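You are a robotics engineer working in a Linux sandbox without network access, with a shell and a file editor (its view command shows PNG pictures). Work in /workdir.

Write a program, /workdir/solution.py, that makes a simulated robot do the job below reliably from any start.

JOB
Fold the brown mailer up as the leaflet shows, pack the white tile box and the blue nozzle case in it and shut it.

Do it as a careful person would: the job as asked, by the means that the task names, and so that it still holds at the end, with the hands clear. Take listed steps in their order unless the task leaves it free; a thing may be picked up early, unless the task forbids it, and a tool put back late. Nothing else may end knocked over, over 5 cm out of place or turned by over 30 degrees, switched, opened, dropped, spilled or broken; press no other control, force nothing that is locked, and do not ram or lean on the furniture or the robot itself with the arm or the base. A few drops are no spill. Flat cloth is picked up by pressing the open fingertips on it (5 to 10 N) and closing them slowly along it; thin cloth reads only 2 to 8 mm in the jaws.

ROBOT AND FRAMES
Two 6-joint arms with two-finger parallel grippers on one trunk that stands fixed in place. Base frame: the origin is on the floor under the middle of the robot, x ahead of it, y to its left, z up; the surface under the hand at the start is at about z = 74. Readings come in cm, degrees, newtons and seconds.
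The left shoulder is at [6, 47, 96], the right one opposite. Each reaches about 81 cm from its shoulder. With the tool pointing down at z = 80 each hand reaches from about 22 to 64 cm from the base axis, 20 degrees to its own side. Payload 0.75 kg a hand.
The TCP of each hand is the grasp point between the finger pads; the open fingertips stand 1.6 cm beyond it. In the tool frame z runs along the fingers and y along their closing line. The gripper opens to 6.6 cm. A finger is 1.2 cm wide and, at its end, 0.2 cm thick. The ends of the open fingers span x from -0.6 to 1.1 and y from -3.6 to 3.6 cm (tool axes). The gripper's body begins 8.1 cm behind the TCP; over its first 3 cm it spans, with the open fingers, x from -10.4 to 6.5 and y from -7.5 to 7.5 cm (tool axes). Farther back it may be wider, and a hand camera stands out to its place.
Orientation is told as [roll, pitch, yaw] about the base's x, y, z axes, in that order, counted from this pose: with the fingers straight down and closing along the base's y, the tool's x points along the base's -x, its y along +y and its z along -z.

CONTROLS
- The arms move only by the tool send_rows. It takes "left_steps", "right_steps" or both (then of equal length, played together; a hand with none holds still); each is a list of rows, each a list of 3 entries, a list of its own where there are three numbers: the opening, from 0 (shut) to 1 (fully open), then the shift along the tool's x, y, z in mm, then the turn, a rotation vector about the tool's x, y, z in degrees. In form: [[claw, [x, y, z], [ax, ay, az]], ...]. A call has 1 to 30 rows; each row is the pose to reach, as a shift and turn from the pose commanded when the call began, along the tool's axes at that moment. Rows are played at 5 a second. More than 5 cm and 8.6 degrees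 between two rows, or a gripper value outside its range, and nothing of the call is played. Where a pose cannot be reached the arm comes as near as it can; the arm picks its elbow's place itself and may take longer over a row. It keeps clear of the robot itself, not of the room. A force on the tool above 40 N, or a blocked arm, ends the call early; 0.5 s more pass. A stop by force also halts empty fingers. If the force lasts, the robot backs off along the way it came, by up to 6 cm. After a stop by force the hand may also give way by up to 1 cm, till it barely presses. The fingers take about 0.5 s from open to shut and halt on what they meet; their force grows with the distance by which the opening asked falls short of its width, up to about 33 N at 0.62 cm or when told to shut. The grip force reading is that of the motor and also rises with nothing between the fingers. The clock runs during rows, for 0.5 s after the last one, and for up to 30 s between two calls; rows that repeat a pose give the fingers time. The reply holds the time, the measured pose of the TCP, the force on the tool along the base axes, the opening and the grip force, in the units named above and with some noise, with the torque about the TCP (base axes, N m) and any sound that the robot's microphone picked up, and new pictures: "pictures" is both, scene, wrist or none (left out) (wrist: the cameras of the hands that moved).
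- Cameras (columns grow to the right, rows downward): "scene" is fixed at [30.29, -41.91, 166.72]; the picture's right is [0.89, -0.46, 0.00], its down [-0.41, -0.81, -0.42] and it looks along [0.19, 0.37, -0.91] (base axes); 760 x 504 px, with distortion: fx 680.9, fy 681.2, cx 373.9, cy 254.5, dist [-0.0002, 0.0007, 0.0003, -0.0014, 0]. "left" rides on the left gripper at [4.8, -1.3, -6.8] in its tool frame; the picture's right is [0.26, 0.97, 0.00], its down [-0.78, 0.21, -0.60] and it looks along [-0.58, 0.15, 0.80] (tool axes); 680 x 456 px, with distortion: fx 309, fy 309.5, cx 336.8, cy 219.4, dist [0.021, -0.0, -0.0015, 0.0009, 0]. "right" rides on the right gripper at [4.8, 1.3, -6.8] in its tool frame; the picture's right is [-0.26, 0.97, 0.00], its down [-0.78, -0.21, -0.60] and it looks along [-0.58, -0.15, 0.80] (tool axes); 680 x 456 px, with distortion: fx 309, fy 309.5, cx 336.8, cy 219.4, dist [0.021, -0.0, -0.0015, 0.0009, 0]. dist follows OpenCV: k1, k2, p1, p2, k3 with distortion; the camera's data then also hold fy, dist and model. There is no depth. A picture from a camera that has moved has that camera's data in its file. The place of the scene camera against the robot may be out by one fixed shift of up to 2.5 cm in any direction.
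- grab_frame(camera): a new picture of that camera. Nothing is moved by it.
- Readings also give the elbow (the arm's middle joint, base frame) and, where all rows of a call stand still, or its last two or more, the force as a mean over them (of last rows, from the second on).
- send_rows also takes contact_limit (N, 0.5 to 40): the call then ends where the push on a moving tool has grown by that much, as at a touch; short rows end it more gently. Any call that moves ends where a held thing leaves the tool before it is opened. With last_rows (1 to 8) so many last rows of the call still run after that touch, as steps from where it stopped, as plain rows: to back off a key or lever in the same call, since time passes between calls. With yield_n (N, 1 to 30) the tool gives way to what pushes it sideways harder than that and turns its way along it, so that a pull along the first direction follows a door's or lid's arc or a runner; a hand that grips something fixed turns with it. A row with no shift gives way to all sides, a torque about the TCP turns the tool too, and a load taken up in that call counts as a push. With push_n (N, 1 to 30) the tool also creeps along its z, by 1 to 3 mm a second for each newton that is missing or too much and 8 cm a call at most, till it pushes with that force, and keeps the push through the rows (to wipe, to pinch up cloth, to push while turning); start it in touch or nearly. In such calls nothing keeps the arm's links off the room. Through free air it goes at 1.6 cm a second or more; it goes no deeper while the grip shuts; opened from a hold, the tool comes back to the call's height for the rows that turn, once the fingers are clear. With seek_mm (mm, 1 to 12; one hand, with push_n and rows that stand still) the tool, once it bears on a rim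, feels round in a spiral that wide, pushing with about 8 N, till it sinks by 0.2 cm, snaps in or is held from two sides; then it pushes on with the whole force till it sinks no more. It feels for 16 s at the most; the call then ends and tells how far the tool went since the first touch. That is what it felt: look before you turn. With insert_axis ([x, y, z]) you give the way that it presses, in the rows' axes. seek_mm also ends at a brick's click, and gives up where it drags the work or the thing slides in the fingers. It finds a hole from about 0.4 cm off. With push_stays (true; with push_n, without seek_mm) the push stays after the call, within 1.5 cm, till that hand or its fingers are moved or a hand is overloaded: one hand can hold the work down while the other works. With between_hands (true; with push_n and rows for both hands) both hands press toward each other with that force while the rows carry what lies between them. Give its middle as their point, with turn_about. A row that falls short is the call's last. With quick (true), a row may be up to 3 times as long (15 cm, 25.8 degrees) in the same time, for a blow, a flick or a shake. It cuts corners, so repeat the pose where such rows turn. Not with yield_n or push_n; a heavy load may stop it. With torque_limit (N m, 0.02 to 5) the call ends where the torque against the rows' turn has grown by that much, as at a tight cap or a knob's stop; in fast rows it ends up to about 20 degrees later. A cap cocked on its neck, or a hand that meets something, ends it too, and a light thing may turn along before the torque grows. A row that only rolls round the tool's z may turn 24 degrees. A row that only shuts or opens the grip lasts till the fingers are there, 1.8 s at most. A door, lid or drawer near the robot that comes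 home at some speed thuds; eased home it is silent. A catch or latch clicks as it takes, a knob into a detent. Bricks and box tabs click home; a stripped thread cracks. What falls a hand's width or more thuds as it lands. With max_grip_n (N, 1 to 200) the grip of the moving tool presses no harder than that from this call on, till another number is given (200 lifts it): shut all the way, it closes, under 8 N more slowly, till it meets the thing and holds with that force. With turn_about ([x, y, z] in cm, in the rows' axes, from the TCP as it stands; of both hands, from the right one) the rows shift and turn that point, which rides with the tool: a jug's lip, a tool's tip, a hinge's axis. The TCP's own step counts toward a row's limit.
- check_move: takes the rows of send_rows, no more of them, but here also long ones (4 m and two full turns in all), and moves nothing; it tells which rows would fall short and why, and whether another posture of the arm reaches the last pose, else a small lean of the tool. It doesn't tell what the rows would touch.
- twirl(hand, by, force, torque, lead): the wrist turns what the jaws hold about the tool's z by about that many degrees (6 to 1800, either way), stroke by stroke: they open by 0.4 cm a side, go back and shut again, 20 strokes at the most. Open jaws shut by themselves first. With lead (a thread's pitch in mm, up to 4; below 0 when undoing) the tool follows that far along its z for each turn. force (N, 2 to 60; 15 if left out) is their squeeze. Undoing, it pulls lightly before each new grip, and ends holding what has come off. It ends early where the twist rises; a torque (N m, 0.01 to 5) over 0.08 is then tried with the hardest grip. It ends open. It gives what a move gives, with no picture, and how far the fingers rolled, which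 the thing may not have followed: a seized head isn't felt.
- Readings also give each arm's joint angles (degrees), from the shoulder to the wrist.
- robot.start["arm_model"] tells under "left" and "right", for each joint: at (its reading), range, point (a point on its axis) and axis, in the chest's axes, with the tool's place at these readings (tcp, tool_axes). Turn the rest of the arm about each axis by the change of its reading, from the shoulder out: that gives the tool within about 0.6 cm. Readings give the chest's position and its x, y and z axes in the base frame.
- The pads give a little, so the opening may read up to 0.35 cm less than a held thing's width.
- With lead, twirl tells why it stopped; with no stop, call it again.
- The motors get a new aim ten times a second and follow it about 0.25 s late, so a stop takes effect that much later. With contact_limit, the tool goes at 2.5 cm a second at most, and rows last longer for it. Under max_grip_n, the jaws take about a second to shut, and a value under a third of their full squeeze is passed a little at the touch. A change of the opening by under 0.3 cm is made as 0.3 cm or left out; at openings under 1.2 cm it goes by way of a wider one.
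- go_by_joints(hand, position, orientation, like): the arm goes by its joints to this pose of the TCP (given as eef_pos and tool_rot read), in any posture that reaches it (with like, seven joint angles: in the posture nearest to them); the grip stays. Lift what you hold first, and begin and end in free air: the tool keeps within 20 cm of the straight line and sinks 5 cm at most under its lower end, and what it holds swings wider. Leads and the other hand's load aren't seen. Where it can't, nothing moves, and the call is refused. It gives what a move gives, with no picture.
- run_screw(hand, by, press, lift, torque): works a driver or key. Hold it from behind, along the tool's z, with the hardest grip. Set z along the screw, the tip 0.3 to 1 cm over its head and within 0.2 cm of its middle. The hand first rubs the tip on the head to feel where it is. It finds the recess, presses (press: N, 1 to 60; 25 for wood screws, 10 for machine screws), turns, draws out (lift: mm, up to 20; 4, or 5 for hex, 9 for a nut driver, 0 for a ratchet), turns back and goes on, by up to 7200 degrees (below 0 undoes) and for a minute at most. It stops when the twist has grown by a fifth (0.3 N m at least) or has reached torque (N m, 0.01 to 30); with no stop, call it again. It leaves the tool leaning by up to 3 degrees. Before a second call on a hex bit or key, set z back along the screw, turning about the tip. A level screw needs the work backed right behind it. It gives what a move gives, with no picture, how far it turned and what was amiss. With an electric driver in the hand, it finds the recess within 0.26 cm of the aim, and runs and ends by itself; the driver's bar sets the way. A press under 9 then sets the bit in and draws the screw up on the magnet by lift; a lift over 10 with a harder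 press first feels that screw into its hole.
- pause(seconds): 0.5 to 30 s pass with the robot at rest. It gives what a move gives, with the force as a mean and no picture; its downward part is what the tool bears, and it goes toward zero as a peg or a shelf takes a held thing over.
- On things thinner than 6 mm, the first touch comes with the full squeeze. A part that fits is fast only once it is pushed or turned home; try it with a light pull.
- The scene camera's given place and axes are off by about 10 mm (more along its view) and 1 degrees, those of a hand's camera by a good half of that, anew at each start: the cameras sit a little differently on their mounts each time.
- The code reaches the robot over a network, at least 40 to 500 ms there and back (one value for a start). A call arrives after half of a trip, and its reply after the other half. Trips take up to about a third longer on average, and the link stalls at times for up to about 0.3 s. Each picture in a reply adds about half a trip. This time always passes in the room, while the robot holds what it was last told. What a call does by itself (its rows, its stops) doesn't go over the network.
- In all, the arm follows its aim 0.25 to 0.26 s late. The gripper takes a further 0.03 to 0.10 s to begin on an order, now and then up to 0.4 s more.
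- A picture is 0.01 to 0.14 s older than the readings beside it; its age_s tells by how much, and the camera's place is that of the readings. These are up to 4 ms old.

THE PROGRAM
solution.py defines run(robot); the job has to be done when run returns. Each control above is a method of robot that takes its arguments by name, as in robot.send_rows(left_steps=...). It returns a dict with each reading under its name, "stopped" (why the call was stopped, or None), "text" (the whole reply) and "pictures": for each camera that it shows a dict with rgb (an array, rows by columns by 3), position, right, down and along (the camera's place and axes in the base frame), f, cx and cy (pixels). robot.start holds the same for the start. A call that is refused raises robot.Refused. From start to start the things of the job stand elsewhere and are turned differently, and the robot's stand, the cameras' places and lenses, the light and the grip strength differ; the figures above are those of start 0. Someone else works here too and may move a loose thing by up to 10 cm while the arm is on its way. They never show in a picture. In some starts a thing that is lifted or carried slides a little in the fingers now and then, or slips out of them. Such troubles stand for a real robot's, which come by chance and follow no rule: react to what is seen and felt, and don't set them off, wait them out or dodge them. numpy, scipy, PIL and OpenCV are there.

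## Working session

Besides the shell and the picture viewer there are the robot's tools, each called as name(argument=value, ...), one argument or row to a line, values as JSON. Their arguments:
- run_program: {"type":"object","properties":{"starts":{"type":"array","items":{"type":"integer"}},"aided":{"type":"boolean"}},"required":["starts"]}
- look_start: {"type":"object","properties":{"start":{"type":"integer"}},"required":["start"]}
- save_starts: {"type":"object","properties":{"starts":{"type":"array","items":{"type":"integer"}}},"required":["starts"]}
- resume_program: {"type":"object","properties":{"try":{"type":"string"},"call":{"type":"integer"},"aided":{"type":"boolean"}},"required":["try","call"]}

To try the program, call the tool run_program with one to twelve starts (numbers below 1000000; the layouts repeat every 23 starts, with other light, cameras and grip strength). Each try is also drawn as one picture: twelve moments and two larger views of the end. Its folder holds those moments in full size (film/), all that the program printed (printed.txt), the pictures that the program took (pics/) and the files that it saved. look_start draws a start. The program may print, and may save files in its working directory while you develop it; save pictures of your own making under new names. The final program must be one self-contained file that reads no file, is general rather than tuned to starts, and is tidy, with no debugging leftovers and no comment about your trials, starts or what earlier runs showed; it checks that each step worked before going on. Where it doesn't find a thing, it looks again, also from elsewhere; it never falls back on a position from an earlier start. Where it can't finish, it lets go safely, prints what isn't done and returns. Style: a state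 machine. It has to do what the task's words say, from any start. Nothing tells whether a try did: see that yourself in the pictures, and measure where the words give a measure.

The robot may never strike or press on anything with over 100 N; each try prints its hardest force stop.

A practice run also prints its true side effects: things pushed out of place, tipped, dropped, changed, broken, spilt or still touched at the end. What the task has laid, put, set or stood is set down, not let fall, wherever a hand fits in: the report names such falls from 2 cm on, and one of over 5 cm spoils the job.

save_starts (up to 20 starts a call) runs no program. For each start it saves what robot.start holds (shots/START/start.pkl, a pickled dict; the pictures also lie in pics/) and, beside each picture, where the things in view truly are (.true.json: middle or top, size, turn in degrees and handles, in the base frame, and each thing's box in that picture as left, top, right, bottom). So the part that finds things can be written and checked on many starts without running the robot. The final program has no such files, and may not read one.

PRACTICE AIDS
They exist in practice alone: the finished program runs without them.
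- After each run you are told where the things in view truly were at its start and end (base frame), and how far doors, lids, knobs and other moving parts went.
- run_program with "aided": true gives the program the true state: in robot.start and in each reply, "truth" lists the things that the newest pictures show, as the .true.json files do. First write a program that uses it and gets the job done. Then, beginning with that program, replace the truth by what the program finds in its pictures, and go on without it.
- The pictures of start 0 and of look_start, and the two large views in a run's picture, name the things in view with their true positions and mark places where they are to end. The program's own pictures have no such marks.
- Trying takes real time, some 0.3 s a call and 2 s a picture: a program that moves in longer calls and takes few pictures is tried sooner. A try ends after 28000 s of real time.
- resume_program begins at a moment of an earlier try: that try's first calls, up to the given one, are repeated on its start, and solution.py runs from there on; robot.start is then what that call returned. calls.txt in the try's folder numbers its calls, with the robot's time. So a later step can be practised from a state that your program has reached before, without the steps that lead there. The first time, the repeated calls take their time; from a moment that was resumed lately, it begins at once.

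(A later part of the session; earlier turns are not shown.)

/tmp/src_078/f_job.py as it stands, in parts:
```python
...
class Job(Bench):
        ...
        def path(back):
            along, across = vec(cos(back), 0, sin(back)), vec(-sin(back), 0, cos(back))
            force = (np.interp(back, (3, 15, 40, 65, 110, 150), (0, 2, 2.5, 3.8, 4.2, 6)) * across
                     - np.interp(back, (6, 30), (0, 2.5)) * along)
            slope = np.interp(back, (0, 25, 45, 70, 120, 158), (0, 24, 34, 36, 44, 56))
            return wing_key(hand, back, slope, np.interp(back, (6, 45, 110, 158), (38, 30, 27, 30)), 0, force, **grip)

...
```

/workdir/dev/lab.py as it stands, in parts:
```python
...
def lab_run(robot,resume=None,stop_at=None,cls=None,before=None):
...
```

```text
truly, parts that move: brown mailer left inner wall turns from 90 (shut) to 0 (open) degrees: -0 at the start, -0 to 112.6 on the way, 99.3 at the end; brown mailer left wall top turns from 90 (shut) to 0 (open) degrees: -0 at the start, -0 to 98.8 on the way, 79.9 at the end; brown mailer left back ear turns from 90 (shut) to 0 (open) degrees: 0 at the start, -20.4 to 123.6 on the way, 89.4 at the end; brown mailer left outer wall turns from 90 (shut) to 0 (open) degrees: -0 at the start, -0 to 90.5 on the way, 89.6 at the end; brown mailer left lid wing turns from 90 (shut) to 0 (open) degrees: 0 at the start, 0 to 172 on the way, 91 at the end; brown mailer right inner wall turns from 90 (shut) to 0 (open) degrees: -0 at the start, -0 to 114.6 on the way, 84.6 at the end; brown mailer right wall top turns from 90 (shut) to 0 (open) degrees: -0 at the start, -0 to 99.6 on the way, 94.7 at the end; brown mailer right front ear turns from 90 (shut) to 0 (open) degrees: -0 at the start, -0 to 172 on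 the way, 89.4 at the end
The mailer is folded, packed and shut.

start 201: the program ran to its end; ended at 996 s after 532 calls; force stops 2, the hardest at 40 N; side effects: none; picture: runs/078_start201/film.png
truly, at the start (base frame, cm): brown mailer middle [35.8, 5.3, 74.1], turned -79.0 degrees; white tile box middle [29.4, 34.4, 74.8], turned -48.0 degrees; brown mailer inside top [36.2, 5.4, 74.3], turned -79.0 degrees; blue nozzle case middle [42.4, -28.5, 74.9], turned -122.0 degrees; brown mailer right inner wall middle [39.1, -12.4, 74.1], turned to -0.0 degrees (shut 90.0, open 0.0); brown mailer right wall top middle [38.5, -9.2, 74.1], turned to -0.0 degrees (shut 90.0, open 0.0); brown mailer right front ear middle [30.2, -5.9, 74.1], turned to -0.0 degrees (shut 90.0, open 0.0); brown mailer right outer wall middle [37.9, -5.9, 74.1], turned to -0.0 degrees (shut 90.0, open 0.0); brown mailer left inner wall middle [32.4, 23.1, 74.1], turned to -0.0 degrees (shut 90.0, open 0.0); brown mailer left back ear middle [41.4, 16.6, 74.1], turned to 0.0 degrees (shut 90.0, open 0.0); brown mailer left wall top middle [33.1, 19.9, 74.1], turned to -0.0 degrees (shut 90.0, open 0.0); brown mailer left lid wing middle [49.0, 17.4, 74.1], turned to 0.0 degrees (shut 90.0, open 0.0); brown mailer left outer wall middle [33.7, 16.5, 74.1], turned to -0.0 degrees (shut 90.0, open 0.0); brown mailer right back ear middle [45.1, -3.1, 74.1], turned to 0.0 degrees (shut 90.0, open 0.0); brown mailer front wall middle [28.3, 3.9, 74.1], turned to 0.0 degrees (shut 90.0, open 0.0); brown mailer back wall middle [43.4, 6.8, 74.1], turned to -0.0 degrees (shut 90.0, open 0.0)
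truly, at the end (base frame, cm): brown mailer middle [36.9, 0.8, 74.1], turned -90.0 degrees; brown mailer left wall top middle [36.9, 8.8, 80.3], turned to 82.8 degrees (shut 90.0, open 0.0); brown mailer right wall top middle [36.9, -7.3, 80.2], turned to 94.3 degrees (shut 90.0, open 0.0); brown mailer left outer wall middle [36.8, 9.1, 77.2], turned to 89.6 degrees (shut 90.0, open 0.0); brown mailer left inner wall middle [36.9, 8.4, 77.4], turned to 96.5 degrees (shut 90.0, open 0.0); brown mailer left lid wing middle [37.0, 7.9, 77.8], turned to 91.2 degrees (shut 90.0, open 0.0); brown mailer right outer wall middle [36.9, -7.6, 77.2], turned to 89.6 degrees (shut 90.0, open 0.0); brown mailer right lid wing middle [37.1, -6.4, 77.8], turned to 91.6 degrees (shut 90.0, open 0.0); brown mailer right inner wall middle [36.9, -6.9, 77.2], turned to 85.0 degrees (shut 90.0, open 0.0); brown mailer lid middle [36.9, 0.8, 80.0], turned to 91.5 degrees (shut 90.0, open 0.0); brown mailer front wall middle [32.2, 0.7, 77.2], turned to 89.2 degrees (shut 90.0, open 0.0); brown mailer tuck flap middle [32.5, 0.7, 77.1], turned to 88.1 degrees (shut 90.0, open 0.0); brown mailer back wall middle [41.5, 0.8, 77.2], turned to 91.3 degrees (shut 90.0, open 0.0)
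truly, parts that move: brown mailer right inner wall turns from 90 (shut) to 0 (open) degrees: -0 at the start, -0 to 116.6 on the way, 85 at the end; brown mailer right wall top turns from 90 (shut) to 0 (open) degrees: -0 at the start, -0 to 99.6 on the way, 94.3 at the end; brown mailer right front ear turns from 90 (shut) to 0 (open) degrees: -0 at the start, -0 to 172 on the way, 89.4 at the end; brown mailer right outer wall turns from 90 (shut) to 0 (open) degrees: -0 at the start, -0 to 90.5 on the way, 89.6 at the end; brown mailer left inner wall turns from 90 (shut) to 0 (open) degrees: -0 at the start, -0.1 to 117.3 on the way, 96.5 at the end; brown mailer left back ear turns from 90 (shut) to 0 (open) degrees: 0 at the start, -26.3 to 125.8 on the way, 89.4 at the end; brown mailer left wall top turns from 90 (shut) to 0 (open) degrees: -0 at the start, -0 to 100.2 on the way, 82.8 at the end; brown mailer left lid wing turns from 90 (shut) to 0 (open) degrees: 0 at the start, -4.5 to 172 on the way, 91.2 at the end
Could not fold the back wall up: a move was cut short (stopped in row 3 (right hand): the force on the tool passed its limit at 40 N (the readings are from after the stop); the commanded pose is now the measured one).
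Could not fold the back wall up: a move was cut short (stopped in row 5 (right hand): the force on the tool passed its limit at 40 N (the readings are from after the stop); the commanded pose is now the measured one).
The mailer is folded, packed and shut.

start 202: the program ran to its end; ended at 827 s after 460 calls; force stops 0; side effects: none; picture: runs/078_start202/film.png
truly, at the start (base frame, cm): brown mailer middle [36.2, -18.1, 74.1], turned -59.0 degrees; white tile box middle [44.5, 7.9, 74.8], turned -55.0 degrees; brown mailer inside top [36.6, -17.9, 74.3], turned -59.0 degrees; blue nozzle case middle [50.0, -40.5, 74.9], turned -64.0 degrees; brown mailer left inner wall middle [27.0, -2.5, 74.1], turned to -0.0 degrees (shut 90.0, open 0.0); brown mailer left wall top middle [28.7, -5.3, 74.1], turned to -0.0 degrees (shut 90.0, open 0.0); brown mailer left outer wall middle [30.4, -8.3, 74.1], turned to -0.0 degrees (shut 90.0, open 0.0); brown mailer left back ear middle [37.6, -5.6, 74.1], turned to 0.0 degrees (shut 90.0, open 0.0); brown mailer left front ear middle [24.6, -13.3, 74.1], turned to -0.0 degrees (shut 90.0, open 0.0); brown mailer left lid wing middle [44.5, -2.3, 74.1], turned to 0.0 degrees (shut 90.0, open 0.0); brown mailer right inner wall middle [45.4, -33.6, 74.1], turned to -0.0 degrees (shut 90.0, open 0.0); brown mailer right front ear middle [34.8, -30.5, 74.1], turned to -0.0 degrees (shut 90.0, open 0.0); brown mailer right wall top middle [43.7, -30.8, 74.1], turned to -0.0 degrees (shut 90.0, open 0.0); brown mailer back wall middle [42.9, -14.1, 74.1], turned to -0.0 degrees (shut 90.0, open 0.0); brown mailer right outer wall middle [42.0, -27.9, 74.1], turned to -0.0 degrees (shut 90.0,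 open 0.0); brown mailer front wall middle [29.6, -22.0, 74.1], turned to 0.0 degrees (shut 90.0, open 0.0)
truly, at the end (base frame, cm): brown mailer right wall top middle [35.5, -8.9, 80.2], turned to 91.5 degrees (shut 90.0, open 0.0); brown mailer right outer wall middle [35.5, -9.3, 77.2], turned to 89.5 degrees (shut 90.0, open 0.0); brown mailer left wall top middle [36.9, 7.1, 80.2], turned to 90.9 degrees (shut 90.0, open 0.0); brown mailer right lid wing middle [35.8, -8.2, 77.8], turned to 89.2 degrees (shut 90.0, open 0.0); brown mailer right inner wall middle [35.5, -8.5, 77.3], turned to 87.9 degrees (shut 90.0, open 0.0); brown mailer left outer wall middle [37.0, 7.4, 77.2], turned to 89.5 degrees (shut 90.0, open 0.0); brown mailer left inner wall middle [36.9, 6.7, 77.3], turned to 88.4 degrees (shut 90.0, open 0.0); brown mailer left lid wing middle [37.0, 6.1, 77.8], turned to 92.4 degrees (shut 90.0, open 0.0); brown mailer lid middle [36.2, -0.9, 80.0], turned to 91.5 degrees (shut 90.0, open 0.0); brown mailer front wall middle [31.5, -0.5, 77.2], turned to 89.2 degrees (shut 90.0, open 0.0); brown mailer tuck flap middle [31.8, -0.5, 77.1], turned to 88.1 degrees (shut 90.0, open 0.0); brown mailer back wall middle [40.8, -1.3, 77.2], turned to 91.3 degrees (shut 90.0, open 0.0)
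truly, parts that move: brown mailer left inner wall turns from 90 (shut) to 0 (open) degrees: -0 at the start, -0 to 107.9 on the way, 88.4 at the end; brown mailer left wall top turns from 90 (shut) to 0 (open) degrees: -0 at the start, -0 to 99 on the way, 90.9 at the end; brown mailer left outer wall turns from 90 (shut) to 0 (open) degrees: -0 at the start, -0 to 90.5 on the way, 89.5 at the end; brown mailer left back ear turns from 90 (shut) to 0 (open) degrees: 0 at the start, -17.2 to 123.2 on the way, 89.4 at the end; brown mailer left front ear turns from 90 (shut) to 0 (open) degrees: -0 at the start, -0 to 172 on the way, 89.4 at the end; brown mailer left lid wing turns from 90 (shut) to 0 (open) degrees: 0 at the start, 0 to 172 on the way, 92.4 at the end; brown mailer right inner wall turns from 90 (shut) to 0 (open) degrees: -0 at the start, -0 to 116.6 on the way, 87.9 at the end; brown mailer right front ear turns from 90 (shut) to 0 (open) degrees: -0 at the start, -0 to 172 on the way, 89.4 at the end
The mailer is folded, packed and shut.

start 203: the program ran to its end; ended at 943 s after 490 calls; force stops 0; side effects: none; picture: runs/078_start203/film.png
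truly, at the start (base frame, cm): brown mailer middle [32.6, -13.8, 74.1], turned -78.0 degrees; white tile box middle [37.3, 13.6, 74.8], turned -71.0 degrees; brown mailer inside top [33.0, -13.7, 74.3], turned -78.0 degrees; blue nozzle case middle [41.7, -43.8, 74.9], turned -69.0 degrees; brown mailer left back ear middle [38.0, -2.5, 74.1], turned to 0.0 degrees (shut 90.0, open 0.0); brown mailer left wall top middle [29.7, 0.7, 74.1], turned to -0.0 degrees (shut 90.0, open 0.0); brown mailer left inner wall middle [29.0, 3.9, 74.1], turned to -0.0 degrees (shut 90.0, open 0.0); brown mailer left outer wall middle [30.3, -2.6, 74.1], turned to -0.0 degrees (shut 90.0, open 0.0); brown mailer left lid wing middle [45.6, -1.5, 74.1], turned to 0.0 degrees (shut 90.0, open 0.0); brown mailer right inner wall middle [36.2, -31.5, 74.1], turned to -0.0 degrees (shut 90.0, open 0.0); brown mailer left front ear middle [23.2, -5.5, 74.1], turned to -0.0 degrees (shut 90.0, open 0.0); brown mailer right wall top middle [35.6, -28.3, 74.1], turned to -0.0 degrees (shut 90.0, open 0.0); brown mailer back wall middle [40.2, -12.2, 74.1], turned to -0.0 degrees (shut 90.0, open 0.0); brown mailer lid middle [47.6, -10.7, 74.1], turned to -0.0 degrees (shut 90.0, open 0.0); brown mailer right outer wall middle [34.9, -24.9, 74.1], turned to -0.0 degrees (shut 90.0, open 0.0); brown mailer front wall middle [25.1, -15.3, 74.1], turned to 0.0 degrees (shut 90.0, open 0.0)
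truly, at the end (base frame, cm): brown mailer middle [36.1, -0.8, 74.1], turned -95.0 degrees; brown mailer right wall top middle [35.3, -8.8, 80.2], turned to 90.5 degrees (shut 90.0, open 0.0); brown mailer left wall top middle [36.8, 7.2, 80.3], turned to 87.5 degrees (shut 90.0, open 0.0); brown mailer right outer wall middle [35.3, -9.1, 77.2], turned to 89.5 degrees (shut 90.0, open 0.0); brown mailer right lid wing middle [35.6, -8.0, 77.8], turned to 90.7 degrees (shut 90.0, open 0.0); brown mailer right inner wall middle [35.4, -8.4, 77.3], turned to 88.9 degrees (shut 90.0, open 0.0); brown mailer left outer wall middle [36.8, 7.5, 77.2], turned to 89.5 degrees (shut 90.0, open 0.0); brown mailer left inner wall middle [36.8, 6.8, 77.3], turned to 91.8 degrees (shut 90.0, open 0.0); brown mailer left lid wing middle [36.9, 6.2, 77.8], turned to 93.6 degrees (shut 90.0, open 0.0); brown mailer lid middle [36.1, -0.8, 80.0], turned to 91.5 degrees (shut 90.0, open 0.0); brown mailer front wall middle [31.4, -0.4, 77.2], turned to 89.2 degrees (shut 90.0, open 0.0); brown mailer tuck flap middle [31.7, -0.4, 77.1], turned to 88.1 degrees (shut 90.0, open 0.0); brown mailer back wall middle [40.6, -1.2, 77.2], turned to 91.3 degrees (shut 90.0, open 0.0)
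truly, parts that move: brown mailer left back ear turns from 90 (shut) to 0 (open) degrees: 0 at the start, -22.4 to 125.2 on the way, 89.4 at the end; brown mailer left wall top turns from 90 (shut) to 0 (open) degrees: -0 at the start, -0 to 99.4 on the way, 87.5 at the end; brown mailer left inner wall turns from 90 (shut) to 0 (open) degrees: -0 at the start, -0 to 115 on the way, 91.8 at the end; brown mailer left outer wall turns from 90 (shut) to 0 (open) degrees: -0 at the start, -0 to 90.5 on the way, 89.5 at the end; brown mailer left lid wing turns from 90 (shut) to 0 (open) degrees: 0 at the start, 0 to 172 on the way, 93.6 at the end; brown mailer right inner wall turns from 90 (shut) to 0 (open) degrees: -0 at the start, -0 to 118.7 on the way, 88.9 at the end; brown mailer left front ear turns from 90 (shut) to 0 (open) degrees: -0 at the start, -0 to 172 on the way, 89.4 at the end; brown mailer right wall top turns from 90 (shut) to 0 (open) degrees: -0 at the start, -0 to 99.1 on the way, 90.5 at the end
Could not pack the tile box: a move was cut short (stopped in row 8 (left hand): the held thing left the tool; the commanded pose is now the measured one).
The mailer is folded, packed and shut.

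start 204: the program ran to its end; ended at 720 s after 486 calls; force stops 0; side effects: none; picture: runs/078_start204/film.png
truly, at the start (base frame, cm): brown mailer middle [25.0, -0.1, 74.1], turned -59.0 degrees; white tile box middle [46.0, 22.1, 74.8], turned -73.0 degrees; brown mailer inside top [25.4, 0.1, 74.3], turned -59.0 degrees; blue nozzle case middle [36.6, -27.8, 74.9], turned -100.0 degrees; brown mailer right inner wall middle [34.4, -15.6, 74.1], turned to -0.0 degrees (shut 90.0, open 0.0); brown mailer lid middle [38.1, 7.7, 74.1], turned to -0.0 degrees (shut 90.0, open 0.0); brown mailer left lid wing middle [33.1, 15.8, 74.1], turned to 0.0 degrees (shut 90.0, open 0.0); brown mailer right wall top middle [32.7, -12.8, 74.1], turned to -0.0 degrees (shut 90.0, open 0.0); brown mailer back wall middle [31.6, 3.8, 74.1], turned to -0.0 degrees (shut 90.0, open 0.0); brown mailer left back ear middle [26.3, 12.3, 74.1], turned to 0.0 degrees (shut 90.0, open 0.0); brown mailer right outer wall middle [30.9, -9.9, 74.1], turned to -0.0 degrees (shut 90.0, open 0.0); brown mailer tuck flap middle [44.2, 11.5, 74.1], turned to -0.0 degrees (shut 90.0, open 0.0); brown mailer right back ear middle [36.7, -4.8, 74.1], turned to 0.0 degrees (shut 90.0, open 0.0); brown mailer right lid wing middle [42.9, -0.3, 74.1], turned to 0.0 degrees (shut 90.0, open 0.0); brown mailer left outer wall middle [19.1, 9.6, 74.1], turned to -0.0 degrees (shut 90.0, open 0.0); brown mailer right front ear middle [23.7, -12.6, 74.1], turned to -0.0 degrees (shut 90.0, open 0.0)
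truly, at the end (base frame, cm): brown mailer right wall top middle [36.2, -8.1, 80.2], turned to 91.8 degrees (shut 90.0, open 0.0); brown mailer left wall top middle [37.1, 7.9, 80.2], turned to 92.3 degrees (shut 90.0, open 0.0); brown mailer right outer wall middle [36.2, -8.5, 77.2], turned to 89.6 degrees (shut 90.0, open 0.0); brown mailer right lid wing middle [36.5, -7.3, 77.8], turned to 89.0 degrees (shut 90.0, open 0.0); brown mailer right inner wall middle [36.2, -7.7, 77.3], turned to 87.5 degrees (shut 90.0, open 0.0); brown mailer left outer wall middle [37.1, 8.2, 77.2], turned to 89.6 degrees (shut 90.0, open 0.0); brown mailer left lid wing middle [37.2, 7.1, 77.8], turned to 90.3 degrees (shut 90.0, open 0.0); brown mailer left inner wall middle [37.0, 7.5, 77.3], turned to 87.0 degrees (shut 90.0, open 0.0); brown mailer lid middle [36.7, -0.1, 80.0], turned to 91.5 degrees (shut 90.0, open 0.0); brown mailer front wall middle [32.0, 0.1, 77.2], turned to 89.2 degrees (shut 90.0, open 0.0); brown mailer tuck flap middle [32.3, 0.1, 77.1], turned to 88.1 degrees (shut 90.0, open 0.0); brown mailer back wall middle [41.2, -0.4, 77.2], turned to 91.3 degrees (shut 90.0, open 0.0)
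truly, parts that move: brown mailer right inner wall turns from 90 (shut) to 0 (open) degrees: -0 at the start, -0 to 115.1 on the way, 87.5 at the end; brown mailer lid turns from 90 (shut) to 0 (open) degrees: -0 at the start, -94.4 to 91.5 on the way, 91.5 at the end; brown mailer left lid wing turns from 90 (shut) to 0 (open) degrees: 0 at the start, 0 to 172 on the way, 90.3 at the end; brown mailer right wall top turns from 90 (shut) to 0 (open) degrees: -0 at the start, -0.1 to 98.9 on the way, 91.8 at the end; brown mailer back wall turns from 90 (shut) to 0 (open) degrees: -0 at the start, -0.2 to 147.9 on the way, 91.3 at the end; brown mailer left back ear turns from 90 (shut) to 0 (open) degrees: 0 at the start, -29.4 to 126 on the way, 89.4 at the end; brown mailer right outer wall turns from 90 (shut) to 0 (open) degrees: -0 at the start, -0 to 90.4 on the way, 89.6 at the end; brown mailer tuck flap turns from 90 (shut) to 0 (open) degrees: -0 at the start, -1.1 to 119.5 on the way, 88.1 at the end
The mailer is folded, packed and shut.

start 205: the program ran to its end; ended at 828 s after 503 calls; force stops 0; side effects: none; picture: runs/078_start205/film.png
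truly, at the start (base frame, cm): brown mailer middle [38.8, -25.5, 74.1], turned -75.0 degrees; white tile box middle [54.4, 12.9, 74.8], turned -83.0 degrees; brown mailer inside top [39.2, -25.4, 74.3], turned -75.0 degrees; blue nozzle case middle [50.3, -38.7, 74.9], turned -85.0 degrees; brown mailer left inner wall middle [34.2, -8.1, 74.1], turned to -0.0 degrees (shut 90.0, open 0.0); brown mailer left wall top middle [35.1, -11.2, 74.1], turned to -0.0 degrees (shut 90.0, open 0.0); brown mailer left outer wall middle [35.9, -14.5, 74.1], turned to -0.0 degrees (shut 90.0, open 0.0); brown mailer left back ear middle [43.6, -14.0, 74.1], turned to 0.0 degrees (shut 90.0, open 0.0); brown mailer left front ear middle [29.0, -17.8, 74.1], turned to -0.0 degrees (shut 90.0, open 0.0); brown mailer left lid wing middle [51.1, -12.6, 74.1], turned to 0.0 degrees (shut 90.0, open 0.0); brown mailer right front ear middle [34.1, -37.1, 74.1], turned to -0.0 degrees (shut 90.0, open 0.0); brown mailer right wall top middle [42.6, -39.8, 74.1], turned to -0.0 degrees (shut 90.0, open 0.0); brown mailer right outer wall middle [41.7, -36.6, 74.1], turned to -0.0 degrees (shut 90.0, open 0.0); brown mailer right inner wall middle [43.4, -43.0, 74.1], turned to -0.0 degrees (shut 90.0, open 0.0); brown mailer front wall middle [31.4, -27.5, 74.1], turned to 0.0 degrees (shut 90.0, open 0.0); brown mailer back wall middle [46.3, -23.6, 74.1], turned to -0.0 degrees (shut 90.0, open 0.0)
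truly, at the end (base frame, cm): brown mailer middle [37.0, -0.4, 74.1], turned -94.0 degrees; brown mailer right wall top middle [36.5, -8.4, 80.2], turned to 94.6 degrees (shut 90.0, open 0.0); brown mailer left wall top middle [37.6, 7.6, 80.3], turned to 89.4 degrees (shut 90.0, open 0.0); brown mailer right outer wall middle [36.4, -8.7, 77.2], turned to 89.6 degrees (shut 90.0, open 0.0); brown mailer right lid wing middle [36.7, -7.6, 77.8], turned to 89.7 degrees (shut 90.0, open 0.0); brown mailer right inner wall middle [36.5, -8.0, 77.2], turned to 84.8 degrees (shut 90.0, open 0.0); brown mailer left outer wall middle [37.6, 8.0, 77.2], turned to 89.5 degrees (shut 90.0, open 0.0); brown mailer left inner wall middle [37.6, 7.3, 77.3], turned to 90.0 degrees (shut 90.0, open 0.0); brown mailer left lid wing middle [37.7, 6.7, 77.8], turned to 92.1 degrees (shut 90.0, open 0.0); brown mailer lid middle [37.1, -0.4, 80.0], turned to 91.5 degrees (shut 90.0, open 0.0); brown mailer front wall middle [32.3, 0.0, 77.2], turned to 89.2 degrees (shut 90.0, open 0.0); brown mailer tuck flap middle [32.6, -0.1, 77.1], turned to 88.1 degrees (shut 90.0, open 0.0); brown mailer back wall middle [41.6, -0.7, 77.2], turned to 91.2 degrees (shut 90.0, open 0.0)
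truly, parts that move: brown mailer left inner wall turns from 90 (shut) to 0 (open) degrees: -0 at the start, -0.2 to 106.1 on the way, 90 at the end; brown mailer left wall top turns from 90 (shut) to 0 (open) degrees: -0 at the start, -0.1 to 99.2 on the way, 89.4 at the end; brown mailer left outer wall turns from 90 (shut) to 0 (open) degrees: -0 at the start, -0 to 90.5 on the way, 89.5 at the end; brown mailer left back ear turns from 90 (shut) to 0 (open) degrees: 0 at the start, -21.9 to 121.6 on the way, 89.4 at the end; brown mailer left front ear turns from 90 (shut) to 0 (open) degrees: -0 at the start, -0 to 172 on the way, 89.4 at the end; brown mailer left lid wing turns from 90 (shut) to 0 (open) degrees: 0 at the start, -1 to 172 on the way, 92.1 at the end; brown mailer right front ear turns from 90 (shut) to 0 (open) degrees: -0 at the start, -0 to 172 on the way, 89.4 at the end; brown mailer right wall top turns from 90 (shut) to 0 (open) degrees: -0 at the start, -0.1 to 98.8 on the way, 94.6 at the end
The mailer is folded, packed and shut.

start 206: the program ran to its end; ended at 692 s after 457 calls; force stops 0; side effects: none; picture: runs/078_start206/film.png
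truly, at the start (base frame, cm): brown mailer middle [39.5, -22.4, 74.1], turned -90.0 degrees; white tile box middle [45.7, 8.4, 74.8], turned -95.0 degrees; brown mailer inside top [39.9, -22.3, 74.3], turned -90.0 degrees; blue nozzle case middle [51.8, -39.1, 74.9], turned -89.0 degrees; brown mailer right inner wall middle [39.6, -40.4, 74.1], turned to -0.0 degrees (shut 90.0, open 0.0); brown mailer right wall top middle [39.6, -37.1, 74.1], turned to -0.0 degrees (shut 90.0, open 0.0); brown mailer right outer wall middle [39.5, -33.8, 74.1], turned to -0.0 degrees (shut 90.0, open 0.0); brown mailer right front ear middle [32.0, -32.4, 74.1], turned to -0.0 degrees (shut 90.0, open 0.0); brown mailer left inner wall middle [39.3, -4.3, 74.1], turned to -0.0 degrees (shut 90.0, open 0.0); brown mailer left front ear middle [31.8, -12.4, 74.1], turned to -0.0 degrees (shut 90.0, open 0.0); brown mailer left wall top middle [39.3, -7.6, 74.1], turned to -0.0 degrees (shut 90.0, open 0.0); brown mailer right back ear middle [47.1, -32.3, 74.1], turned to 0.0 degrees (shut 90.0, open 0.0); brown mailer left outer wall middle [39.4, -11.0, 74.1], turned to -0.0 degrees (shut 90.0, open 0.0); brown mailer front wall middle [31.8, -22.4, 74.1], turned to 0.0 degrees (shut 90.0, open 0.0); brown mailer right lid wing middle [54.7, -31.6, 74.1], turned to 0.0 degrees (shut 90.0, open 0.0); brown mailer back wall middle [47.2, -22.3, 74.1], turned to -0.0 degrees (shut 90.0, open 0.0)
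truly, at the end (base frame, cm): brown mailer middle [37.2, -0.9, 74.1], turned -94.0 degrees; brown mailer right wall top middle [36.6, -8.9, 80.3], turned to 88.5 degrees (shut 90.0, open 0.0); brown mailer left wall top middle [37.7, 7.1, 80.3], turned to 83.2 degrees (shut 90.0, open 0.0); brown mailer right outer wall middle [36.6, -9.2, 77.2], turned to 89.5 degrees (shut 90.0, open 0.0); brown mailer right lid wing middle [36.9, -8.1, 77.8], turned to 89.6 degrees (shut 90.0, open 0.0); brown mailer right inner wall middle [36.6, -8.5, 77.3], turned to 90.9 degrees (shut 90.0, open 0.0); brown mailer left outer wall middle [37.8, 7.5, 77.2], turned to 89.6 degrees (shut 90.0, open 0.0); brown mailer left inner wall middle [37.7, 6.8, 77.4], turned to 96.1 degrees (shut 90.0, open 0.0); brown mailer left lid wing middle [37.9, 6.4, 77.8], turned to 89.0 degrees (shut 90.0, open 0.0); brown mailer lid middle [37.2, -0.9, 80.0], turned to 91.5 degrees (shut 90.0, open 0.0); brown mailer front wall middle [32.5, -0.5, 77.2], turned to 89.2 degrees (shut 90.0, open 0.0); brown mailer tuck flap middle [32.8, -0.5, 77.1], turned to 88.1 degrees (shut 90.0, open 0.0); brown mailer back wall middle [41.8, -1.2, 77.2], turned to 91.3 degrees (shut 90.0, open 0.0)
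truly, parts that move: brown mailer right inner wall turns from 90 (shut) to 0 (open) degrees: -0 at the start, -0 to 117.8 on the way, 90.9 at the end; brown mailer right wall top turns from 90 (shut) to 0 (open) degrees: -0 at the start, -0.1 to 99.2 on the way, 88.5 at the end; brown mailer right outer wall turns from 90 (shut) to 0 (open) degrees: -0 at the start, -0 to 90.4 on the way, 89.5 at the end; brown mailer right front ear turns from 90 (shut) to 0 (open) degrees: -0 at the start, -0 to 172 on the way, 89.4 at the end; brown mailer left inner wall turns from 90 (shut) to 0 (open) degrees: -0 at the start, -0 to 115.4 on the way, 96.1 at the end; brown mailer left front ear turns from 90 (shut) to 0 (open) degrees: -0 at the start, -0 to 172 on the way, 89.4 at the end; brown mailer left wall top turns from 90 (shut) to 0 (open) degrees: -0 at the start, -0 to 98.2 on the way, 83.2 at the end; brown mailer right back ear turns from 90 (shut) to 0 (open) degrees: 0 at the start, -20.9 to 172 on the way, 89.4 at the end
The mailer is folded, packed and shut.

start 207: the program ran to its end; ended at 690 s after 451 calls; force stops 0; side effects: none; picture: runs/078_start207/film.png
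truly, at the start (base frame, cm): brown mailer middle [39.3, -17.6, 74.1], turned -97.0 degrees; white tile box middle [43.8, 12.0, 74.8], turned -64.0 degrees; brown mailer inside top [39.7, -17.6, 74.3], turned -97.0 degrees; blue nozzle case middle [60.2, -37.0, 74.9], turned -65.0 degrees; brown mailer left front ear middle [32.9, -6.8, 74.1], turned to -0.0 degrees (shut 90.0, open 0.0); brown mailer right inner wall middle [37.2, -35.6, 74.1], turned to -0.0 degrees (shut 90.0, open 0.0); brown mailer left wall top middle [40.9, -2.9, 74.1], turned to -0.0 degrees (shut 90.0, open 0.0); brown mailer left inner wall middle [41.3, 0.4, 74.1], turned to -0.0 degrees (shut 90.0, open 0.0); brown mailer right wall top middle [37.6, -32.3, 74.1], turned to -0.0 degrees (shut 90.0, open 0.0); brown mailer left outer wall middle [40.5, -6.3, 74.1], turned to -0.0 degrees (shut 90.0, open 0.0); brown mailer right front ear middle [30.6, -26.7, 74.1], turned to -0.0 degrees (shut 90.0, open 0.0); brown mailer right outer wall middle [38.0, -28.9, 74.1], turned to -0.0 degrees (shut 90.0, open 0.0); brown mailer front wall middle [31.6, -16.7, 74.1], turned to 0.0 degrees (shut 90.0, open 0.0); brown mailer right back ear middle [45.6, -28.4, 74.1], turned to 0.0 degrees (shut 90.0, open 0.0); brown mailer left back ear middle [47.9, -8.5, 74.1], turned to 0.0 degrees (shut 90.0, open 0.0); brown mailer right lid wing middle [53.3, -28.7, 74.1], turned to 0.0 degrees (shut 90.0, open 0.0)
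truly, at the end (base frame, cm): brown mailer middle [36.5, 0.0, 74.1], turned -96.0 degrees; brown mailer right wall top middle [35.6, -8.0, 80.2], turned to 91.4 degrees (shut 90.0, open 0.0); brown mailer left wall top middle [37.3, 8.0, 80.2], turned to 94.2 degrees (shut 90.0, open 0.0); brown mailer right outer wall middle [35.6, -8.3, 77.2], turned to 89.5 degrees (shut 90.0, open 0.0); brown mailer right lid wing middle [35.9, -7.2, 77.8], turned to 89.6 degrees (shut 90.0, open 0.0); brown mailer right inner wall middle [35.6, -7.6, 77.3], turned to 88.0 degrees (shut 90.0, open 0.0); brown mailer left outer wall middle [37.4, 8.3, 77.2], turned to 89.6 degrees (shut 90.0, open 0.0); brown mailer left lid wing middle [37.4, 7.1, 77.8], turned to 90.6 degrees (shut 90.0, open 0.0); brown mailer left inner wall middle [37.3, 7.6, 77.2], turned to 85.2 degrees (shut 90.0, open 0.0); brown mailer lid middle [36.5, 0.0, 80.0], turned to 91.5 degrees (shut 90.0, open 0.0); brown mailer front wall middle [31.8, 0.5, 77.2], turned to 89.2 degrees (shut 90.0, open 0.0); brown mailer tuck flap middle [32.1, 0.5, 77.1], turned to 88.1 degrees (shut 90.0, open 0.0); brown mailer back wall middle [41.0, -0.5, 77.2], turned to 91.2 degrees (shut 90.0, open 0.0)
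truly, parts that move: brown mailer left front ear turns from 90 (shut) to 0 (open) degrees: -0 at the start, -0.1 to 172 on the way, 89.4 at the end; brown mailer right inner wall turns from 90 (shut) to 0 (open) degrees: -0 at the start, -0 to 109.3 on the way, 88 at the end; brown mailer left wall top turns from 90 (shut) to 0 (open) degrees: -0 at the start, -0 to 98.4 on the way, 94.2 at the end; brown mailer left inner wall turns from 90 (shut) to 0 (open) degrees: -0 at the start, -0 to 105.9 on the way, 85.2 at the end; brown mailer right wall top turns from 90 (shut) to 0 (open) degrees: -0 at the start, -0 to 98.9 on the way, 91.4 at the end; brown mailer left outer wall turns from 90 (shut) to 0 (open) degrees: -0 at the start, -0 to 90.5 on the way, 89.6 at the end; brown mailer right front ear turns from 90 (shut) to 0 (open) degrees: -0 at the start, -0.1 to 172 on the way, 89.4 at the end; brown mailer right outer wall turns from 90 (shut) to 0 (open) degrees: -0 at the start, -0 to 90.4 on the way, 89.5 at the end
The mailer is folded, packed and shut.

start 208: the program ran to its end; ended at 754 s after 492 calls; force stops 0; side effects: none; picture: runs/078_start208/film.png
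truly, at the start (base frame, cm): brown mailer middle [26.6, -0.1, 74.1], turned -106.0 degrees; white tile box middle [27.5, 28.8, 74.8], turned -115.0 degrees; brown mailer inside top [27.0, -0.2, 74.3], turned -106.0 degrees; blue nozzle case middle [49.0, -28.3, 74.9], turned -108.0 degrees; brown mailer right lid wing middle [38.5, -13.4, 74.1], turned to 0.0 degrees (shut 90.0, open 0.0); brown mailer right back ear middle [31.0, -11.8, 74.1], turned to 0.0 degrees (shut 90.0, open 0.0); brown mailer left wall top middle [30.8, 14.1, 74.1], turned to -0.0 degrees (shut 90.0, open 0.0); brown mailer left outer wall middle [29.8, 10.9, 74.1], turned to -0.0 degrees (shut 90.0, open 0.0); brown mailer left inner wall middle [31.7, 17.3, 74.1], turned to -0.0 degrees (shut 90.0, open 0.0); brown mailer left back ear middle [36.7, 7.4, 74.1], turned to 0.0 degrees (shut 90.0, open 0.0); brown mailer tuck flap middle [48.1, -6.4, 74.1], turned to -0.0 degrees (shut 90.0, open 0.0); brown mailer lid middle [41.3, -4.4, 74.1], turned to -0.0 degrees (shut 90.0, open 0.0); brown mailer left front ear middle [22.2, 11.7, 74.1], turned to -0.0 degrees (shut 90.0, open 0.0); brown mailer right wall top middle [22.5, -14.2, 74.1], turned to -0.0 degrees (shut 90.0, open 0.0); brown mailer right inner wall middle [21.5, -17.4, 74.1], turned to -0.0 degrees (shut 90.0, open 0.0); brown mailer back wall middle [34.0, -2.2, 74.1], turned to -0.0 degrees (shut 90.0, open 0.0)
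truly, at the end (base frame, cm): brown mailer middle [36.4, -0.2, 74.1], turned -94.0 degrees; brown mailer right wall top middle [35.8, -8.2, 80.2], turned to 94.3 degrees (shut 90.0, open 0.0); brown mailer left wall top middle [37.0, 7.8, 80.3], turned to 82.6 degrees (shut 90.0, open 0.0); brown mailer right outer wall middle [35.7, -8.5, 77.2], turned to 89.6 degrees (shut 90.0, open 0.0); brown mailer left outer wall middle [37.0, 8.2, 77.2], turned to 89.6 degrees (shut 90.0, open 0.0); brown mailer right lid wing middle [36.0, -7.4, 77.8], turned to 89.0 degrees (shut 90.0, open 0.0); brown mailer right inner wall middle [35.8, -7.8, 77.2], turned to 85.0 degrees (shut 90.0, open 0.0); brown mailer left inner wall middle [37.0, 7.5, 77.4], turned to 96.6 degrees (shut 90.0, open 0.0); brown mailer left lid wing middle [37.1, 7.0, 77.8], turned to 89.9 degrees (shut 90.0, open 0.0); brown mailer lid middle [36.4, -0.2, 80.0], turned to 91.5 degrees (shut 90.0, open 0.0); brown mailer front wall middle [31.7, 0.2, 77.2], turned to 89.2 degrees (shut 90.0, open 0.0); brown mailer tuck flap middle [32.0, 0.2, 77.1], turned to 88.1 degrees (shut 90.0, open 0.0); brown mailer back wall middle [40.9, -0.5, 77.2], turned to 91.3 degrees (shut 90.0, open 0.0)
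truly, parts that move: brown mailer right lid wing turns from 90 (shut) to 0 (open) degrees: 0 at the start, -0.4 to 172 on the way, 89 at the end; brown mailer right back ear turns from 90 (shut) to 0 (open) degrees: 0 at the start, -23.7 to 172 on the way, 89.4 at the end; brown mailer left wall top turns from 90 (shut) to 0 (open) degrees: -0 at the start, -0.1 to 99.8 on the way, 82.6 at the end; brown mailer left outer wall turns from 90 (shut) to 0 (open) degrees: -0 at the start, -0 to 90.5 on the way, 89.6 at the end; brown mailer left inner wall turns from 90 (shut) to 0 (open) degrees: -0 at the start, -0 to 110.1 on the way, 96.6 at the end; brown mailer left back ear turns from 90 (shut) to 0 (open) degrees: 0 at the start, -23.7 to 120.9 on the way, 89.4 at the end; brown mailer tuck flap turns from 90 (shut) to 0 (open) degrees: -0 at the start, -0 to 119.4 on the way, 88.1 at the end; brown mailer lid turns from 90 (shut) to 0 (open) degrees: -0 at the start, -92.6 to 91.5 on the way, 91.5 at the end
The mailer is folded, packed and shut.

start 209: the program ran to its end; ended at 947 s after 457 calls; force stops 0; side effects: none; picture: runs/078_start209/film.png
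truly, at the start (base frame, cm): brown mailer middle [35.6, -19.1, 74.1], turned -79.0 degrees; white tile box middle [44.7, 13.1, 74.8], turned -81.0 degrees; brown mailer inside top [36.0, -19.0, 74.3], turned -79.0 degrees; blue nozzle case middle [57.6, -42.1, 74.9], turned -77.0 degrees; brown mailer left inner wall middle [32.1, -1.4, 74.1], turned to -0.0 degrees (shut 90.0, open 0.0); brown mailer left wall top middle [32.7, -4.6, 74.1], turned to -0.0 degrees (shut 90.0, open 0.0); brown mailer left outer wall middle [33.4, -7.9, 74.1], turned to -0.0 degrees (shut 90.0, open 0.0); brown mailer left front ear middle [26.3, -10.8, 74.1], turned to -0.0 degrees (shut 90.0, open 0.0); brown mailer right inner wall middle [39.2, -36.8, 74.1], turned to -0.0 degrees (shut 90.0, open 0.0); brown mailer left back ear middle [41.0, -7.8, 74.1], turned to 0.0 degrees (shut 90.0, open 0.0); brown mailer right wall top middle [38.6, -33.6, 74.1], turned to -0.0 degrees (shut 90.0, open 0.0); brown mailer right outer wall middle [37.9, -30.3, 74.1], turned to -0.0 degrees (shut 90.0, open 0.0); brown mailer front wall middle [28.1, -20.6, 74.1], turned to 0.0 degrees (shut 90.0, open 0.0); brown mailer right back ear middle [45.0, -27.4, 74.1], turned to 0.0 degrees (shut 90.0, open 0.0); brown mailer right front ear middle [30.2, -30.4, 74.1], turned to -0.0 degrees (shut 90.0, open 0.0); brown mailer left lid wing middle [48.7, -6.9, 74.1], turned to 0.0 degrees (shut 90.0, open 0.0)
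truly, at the end (base frame, cm): brown mailer middle [35.5, 0.4, 74.1], turned -91.0 degrees; brown mailer left wall top middle [35.7, 8.4, 80.2], turned to 94.2 degrees (shut 90.0, open 0.0); brown mailer right wall top middle [35.3, -7.6, 80.2], turned to 93.7 degrees (shut 90.0, open 0.0); brown mailer left outer wall middle [35.7, 8.7, 77.2], turned to 89.6 degrees (shut 90.0, open 0.0); brown mailer left lid wing middle [35.8, 7.5, 77.8], turned to 91.7 degrees (shut 90.0, open 0.0); brown mailer left inner wall middle [35.7, 8.0, 77.2], turned to 85.1 degrees (shut 90.0, open 0.0); brown mailer right outer wall middle [35.3, -8.0, 77.2], turned to 89.6 degrees (shut 90.0, open 0.0); brown mailer right lid wing middle [35.5, -6.8, 77.8], turned to 90.5 degrees (shut 90.0, open 0.0); brown mailer right inner wall middle [35.3, -7.3, 77.2], turned to 85.6 degrees (shut 90.0, open 0.0); brown mailer lid middle [35.5, 0.4, 80.0], turned to 91.5 degrees (shut 90.0, open 0.0); brown mailer front wall middle [30.8, 0.5, 77.2], turned to 89.2 degrees (shut 90.0, open 0.0); brown mailer tuck flap middle [31.1, 0.5, 77.1], turned to 88.1 degrees (shut 90.0, open 0.0); brown mailer back wall middle [40.1, 0.3, 77.2], turned to 91.2 degrees (shut 90.0, open 0.0)
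truly, parts that move: brown mailer left inner wall turns from 90 (shut) to 0 (open) degrees: -0 at the start, -0 to 108.6 on the way, 85.1 at the end; brown mailer left wall top turns from 90 (shut) to 0 (open) degrees: -0 at the start, -0 to 99.8 on the way, 94.2 at the end; brown mailer left outer wall turns from 90 (shut) to 0 (open) degrees: -0 at the start, -0 to 90.5 on the way, 89.6 at the end; brown mailer left front ear turns from 90 (shut) to 0 (open) degrees: -0 at the start, -0 to 172 on the way, 89.4 at the end; brown mailer right inner wall turns from 90 (shut) to 0 (open) degrees: -0 at the start, -0 to 111.7 on the way, 85.6 at the end; brown mailer left back ear turns from 90 (shut) to 0 (open) degrees: 0 at the start, -21.1 to 127.9 on the way, 89.4 at the end; brown mailer right wall top turns from 90 (shut) to 0 (open) degrees: -0 at the start, -0 to 98.6 on the way, 93.7 at the end; brown mailer right outer wall turns from 90 (shut) to 0 (open) degrees: -0 at the start, -0 to 90.5 on the way, 89.6 at the end
The mailer is folded, packed and shut.
```

View /workdir/runs/078_start113/film.png

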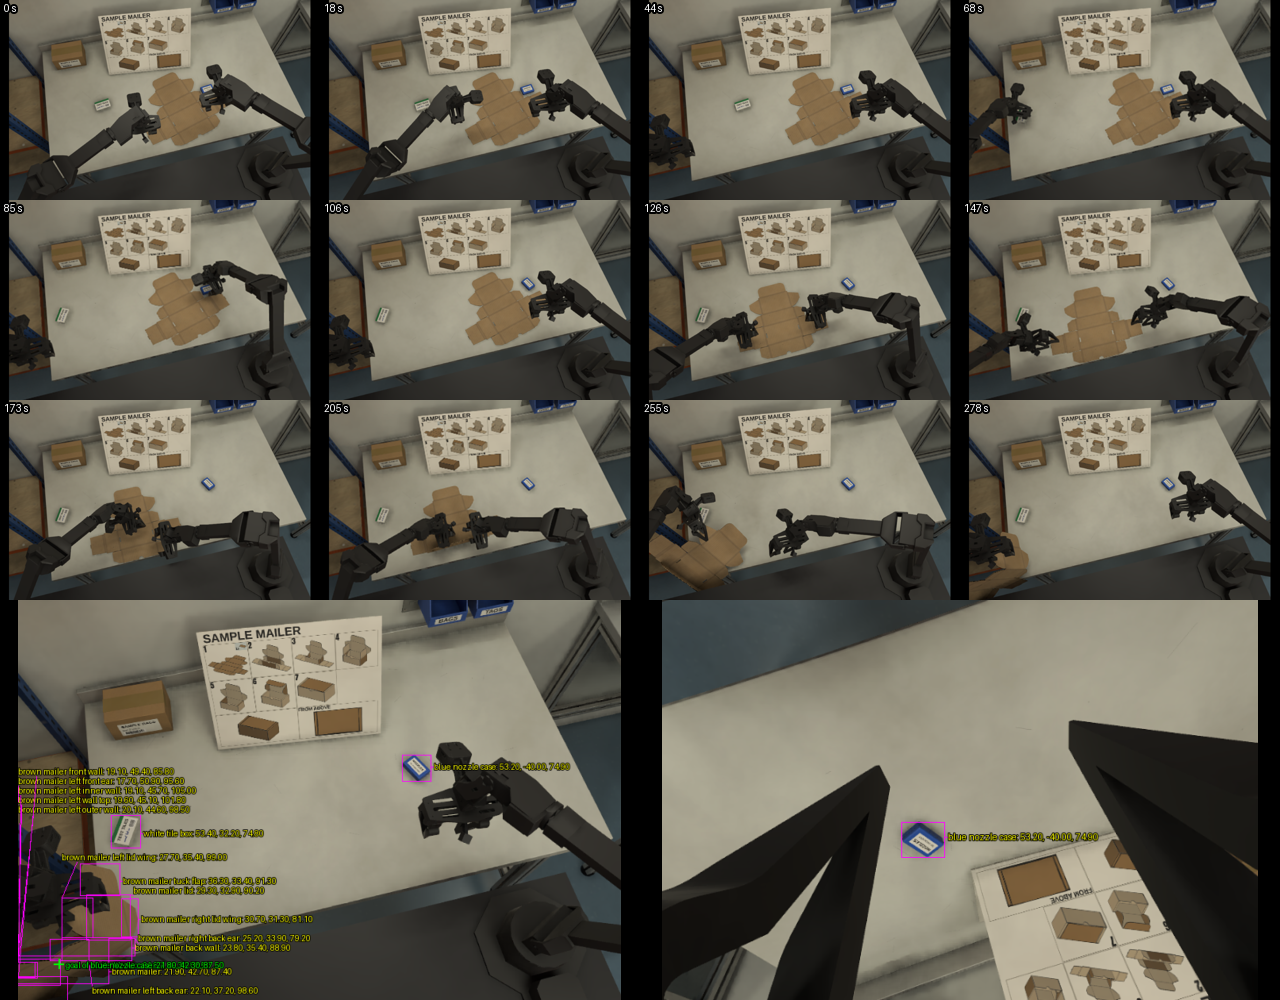

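```bash
cd /workdir; cat > solution.py <<'EOF'
import sys; sys.path.insert(0,'/workdir/dev')
from lab import *
def run(robot): lab_run(robot,stop_at='RIGHT_EARS')
EOF
ls runs/078_start113/pics | tail -40 | tr '\n' ' '; cat runs/078_start113/calls.txt | sed -n 130,194p | awk '{printf "%s %s %s | ", $1,$2,$4}'
```

```text
133_left.json 133_left.png 134_right.json 134_right.png 137_scene.json 137_scene.png 138_left.json 138_left.png 139_right.json 139_right.png 141_scene.json 141_scene.png 151_scene.json 151_scene.png 152_right.json 152_right.png 156_scene.json 156_scene.png 157_right.json 157_right.png 180_scene.json 180_scene.png 191_scene.json 191_scene.png 192_left.json 192_left.png 193_right.json 193_right.png 199_scene.json 199_scene.png 200_left.json 200_left.png 201_right.json 201_right.png 207_scene.json 207_scene.png 208_left.json 208_left.png 209_right.json 209_right.png 130 185.7 send_rows | 131 185.8 grab_frame | 132 186.0 grab_frame | 133 187.6 send_rows | 134 188.7 send_rows | 135 190.5 send_rows | 136 190.6 grab_frame | 137 190.8 grab_frame | 138 192.0 send_rows | 139 193.0 send_rows | 140 194.0 send_rows | 141 195.0 send_rows | 142 196.2 send_rows | 143 198.0 send_rows | 144 204.7 send_rows | 145 206.0 send_rows | 146 208.0 send_rows | 147 209.4 send_rows | 148 210.4 send_rows | 149 212.4 send_rows | 150 216.0 send_rows | 151 218.3 send_rows | 152 220.1 send_rows | 153 221.9 send_rows | 154 224.1 send_rows | 155 227.1 send_rows | 156 229.2 send_rows | 157 229.2 grab_frame | 158 230.3 send_rows | 159 231.7 send_rows | 160 233.1 send_rows | 161 234.3 send_rows | 162 235.5 send_rows | 163 237.9 send_rows | 164 239.1 send_rows | 165 241.5 send_rows | 166 246.1 send_rows | 167 246.2 grab_frame | 168 246.4 grab_frame | 169 246.5 grab_frame | 170 249.6 send_rows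 | 171 250.6 send_rows | 172 251.8 send_rows | 173 252.8 send_rows | 174 255.0 send_rows | 175 255.1 grab_frame | 176 255.2 grab_frame | 177 255.4 grab_frame | 178 258.3 send_rows | 179 259.3 send_rows | 180 260.5 send_rows | 181 261.4 send_rows | 182 263.2 send_rows | 183 263.3 grab_frame | 184 263.5 grab_frame | 185 263.6 grab_frame | 186 266.4 send_rows | 187 267.4 send_rows | 188 268.8 send_rows | 189 269.8 send_rows | 190 271.3 send_rows | 191 272.3 send_rows | 192 273.5 send_rows | 193 274.4 send_rows | 194 278.1 send_rows | 
```

```bash
cd /workdir && cat dev/mont.py; python3 dev/mont.py runs/078_start113/pics/{180_scene,191_scene,192_left,193_right,199_scene,200_left}.png
```

```text
import sys,cv2,json,numpy as np
d=sys.argv[1]; r=float(sys.argv[2]); names=sys.argv[3:]
def crop(f,p,r,S=400):
    im=cv2.imread(f); c=json.load(open(f[:-3]+'json')); d=np.array(p)-c['position']
    z=d@c['along']; u=int(c['cx']+c['f']*(d@c['right'])/z); v=int(c['cy']+c['f']*(d@c['down'])/z); h=int(c['f']*r/z)
    h=min(h,390); u=int(np.clip(u,0,im.shape[1])); v=int(np.clip(v,0,im.shape[0]))
    im=cv2.copyMakeBorder(im,400,400,400,400,0); im=cv2.resize(im[v+400-h:v+400+h,u+400-h:u+400+h],(S,S),interpolation=cv2.INTER_CUBIC)
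    cv2.putText(im,f.split('/')[-1][:-4],(2,14),0,.5,(0,255,255),1); return im
ims=[crop(f'/workdir/runs/{d}/pics/{n}.png',[38,0,78],r) for n in names]
while len(ims)%4: ims.append(0*ims[0])
cv2.imwrite('/tmp/a.png',np.vstack([np.hstack(ims[i:i+4]) for i in range(0,len(ims),4)]))Traceback (most recent call last):
  File "/workdir/dev/mont.py", line 2, in <module>
    d=sys.argv[1]; r=float(sys.argv[2]); names=sys.argv[3:]
                     ~~~~~^^^^^^^^^^^^^
ValueError: could not convert string to float: 'runs/078_start113/pics/191_scene.png'
```

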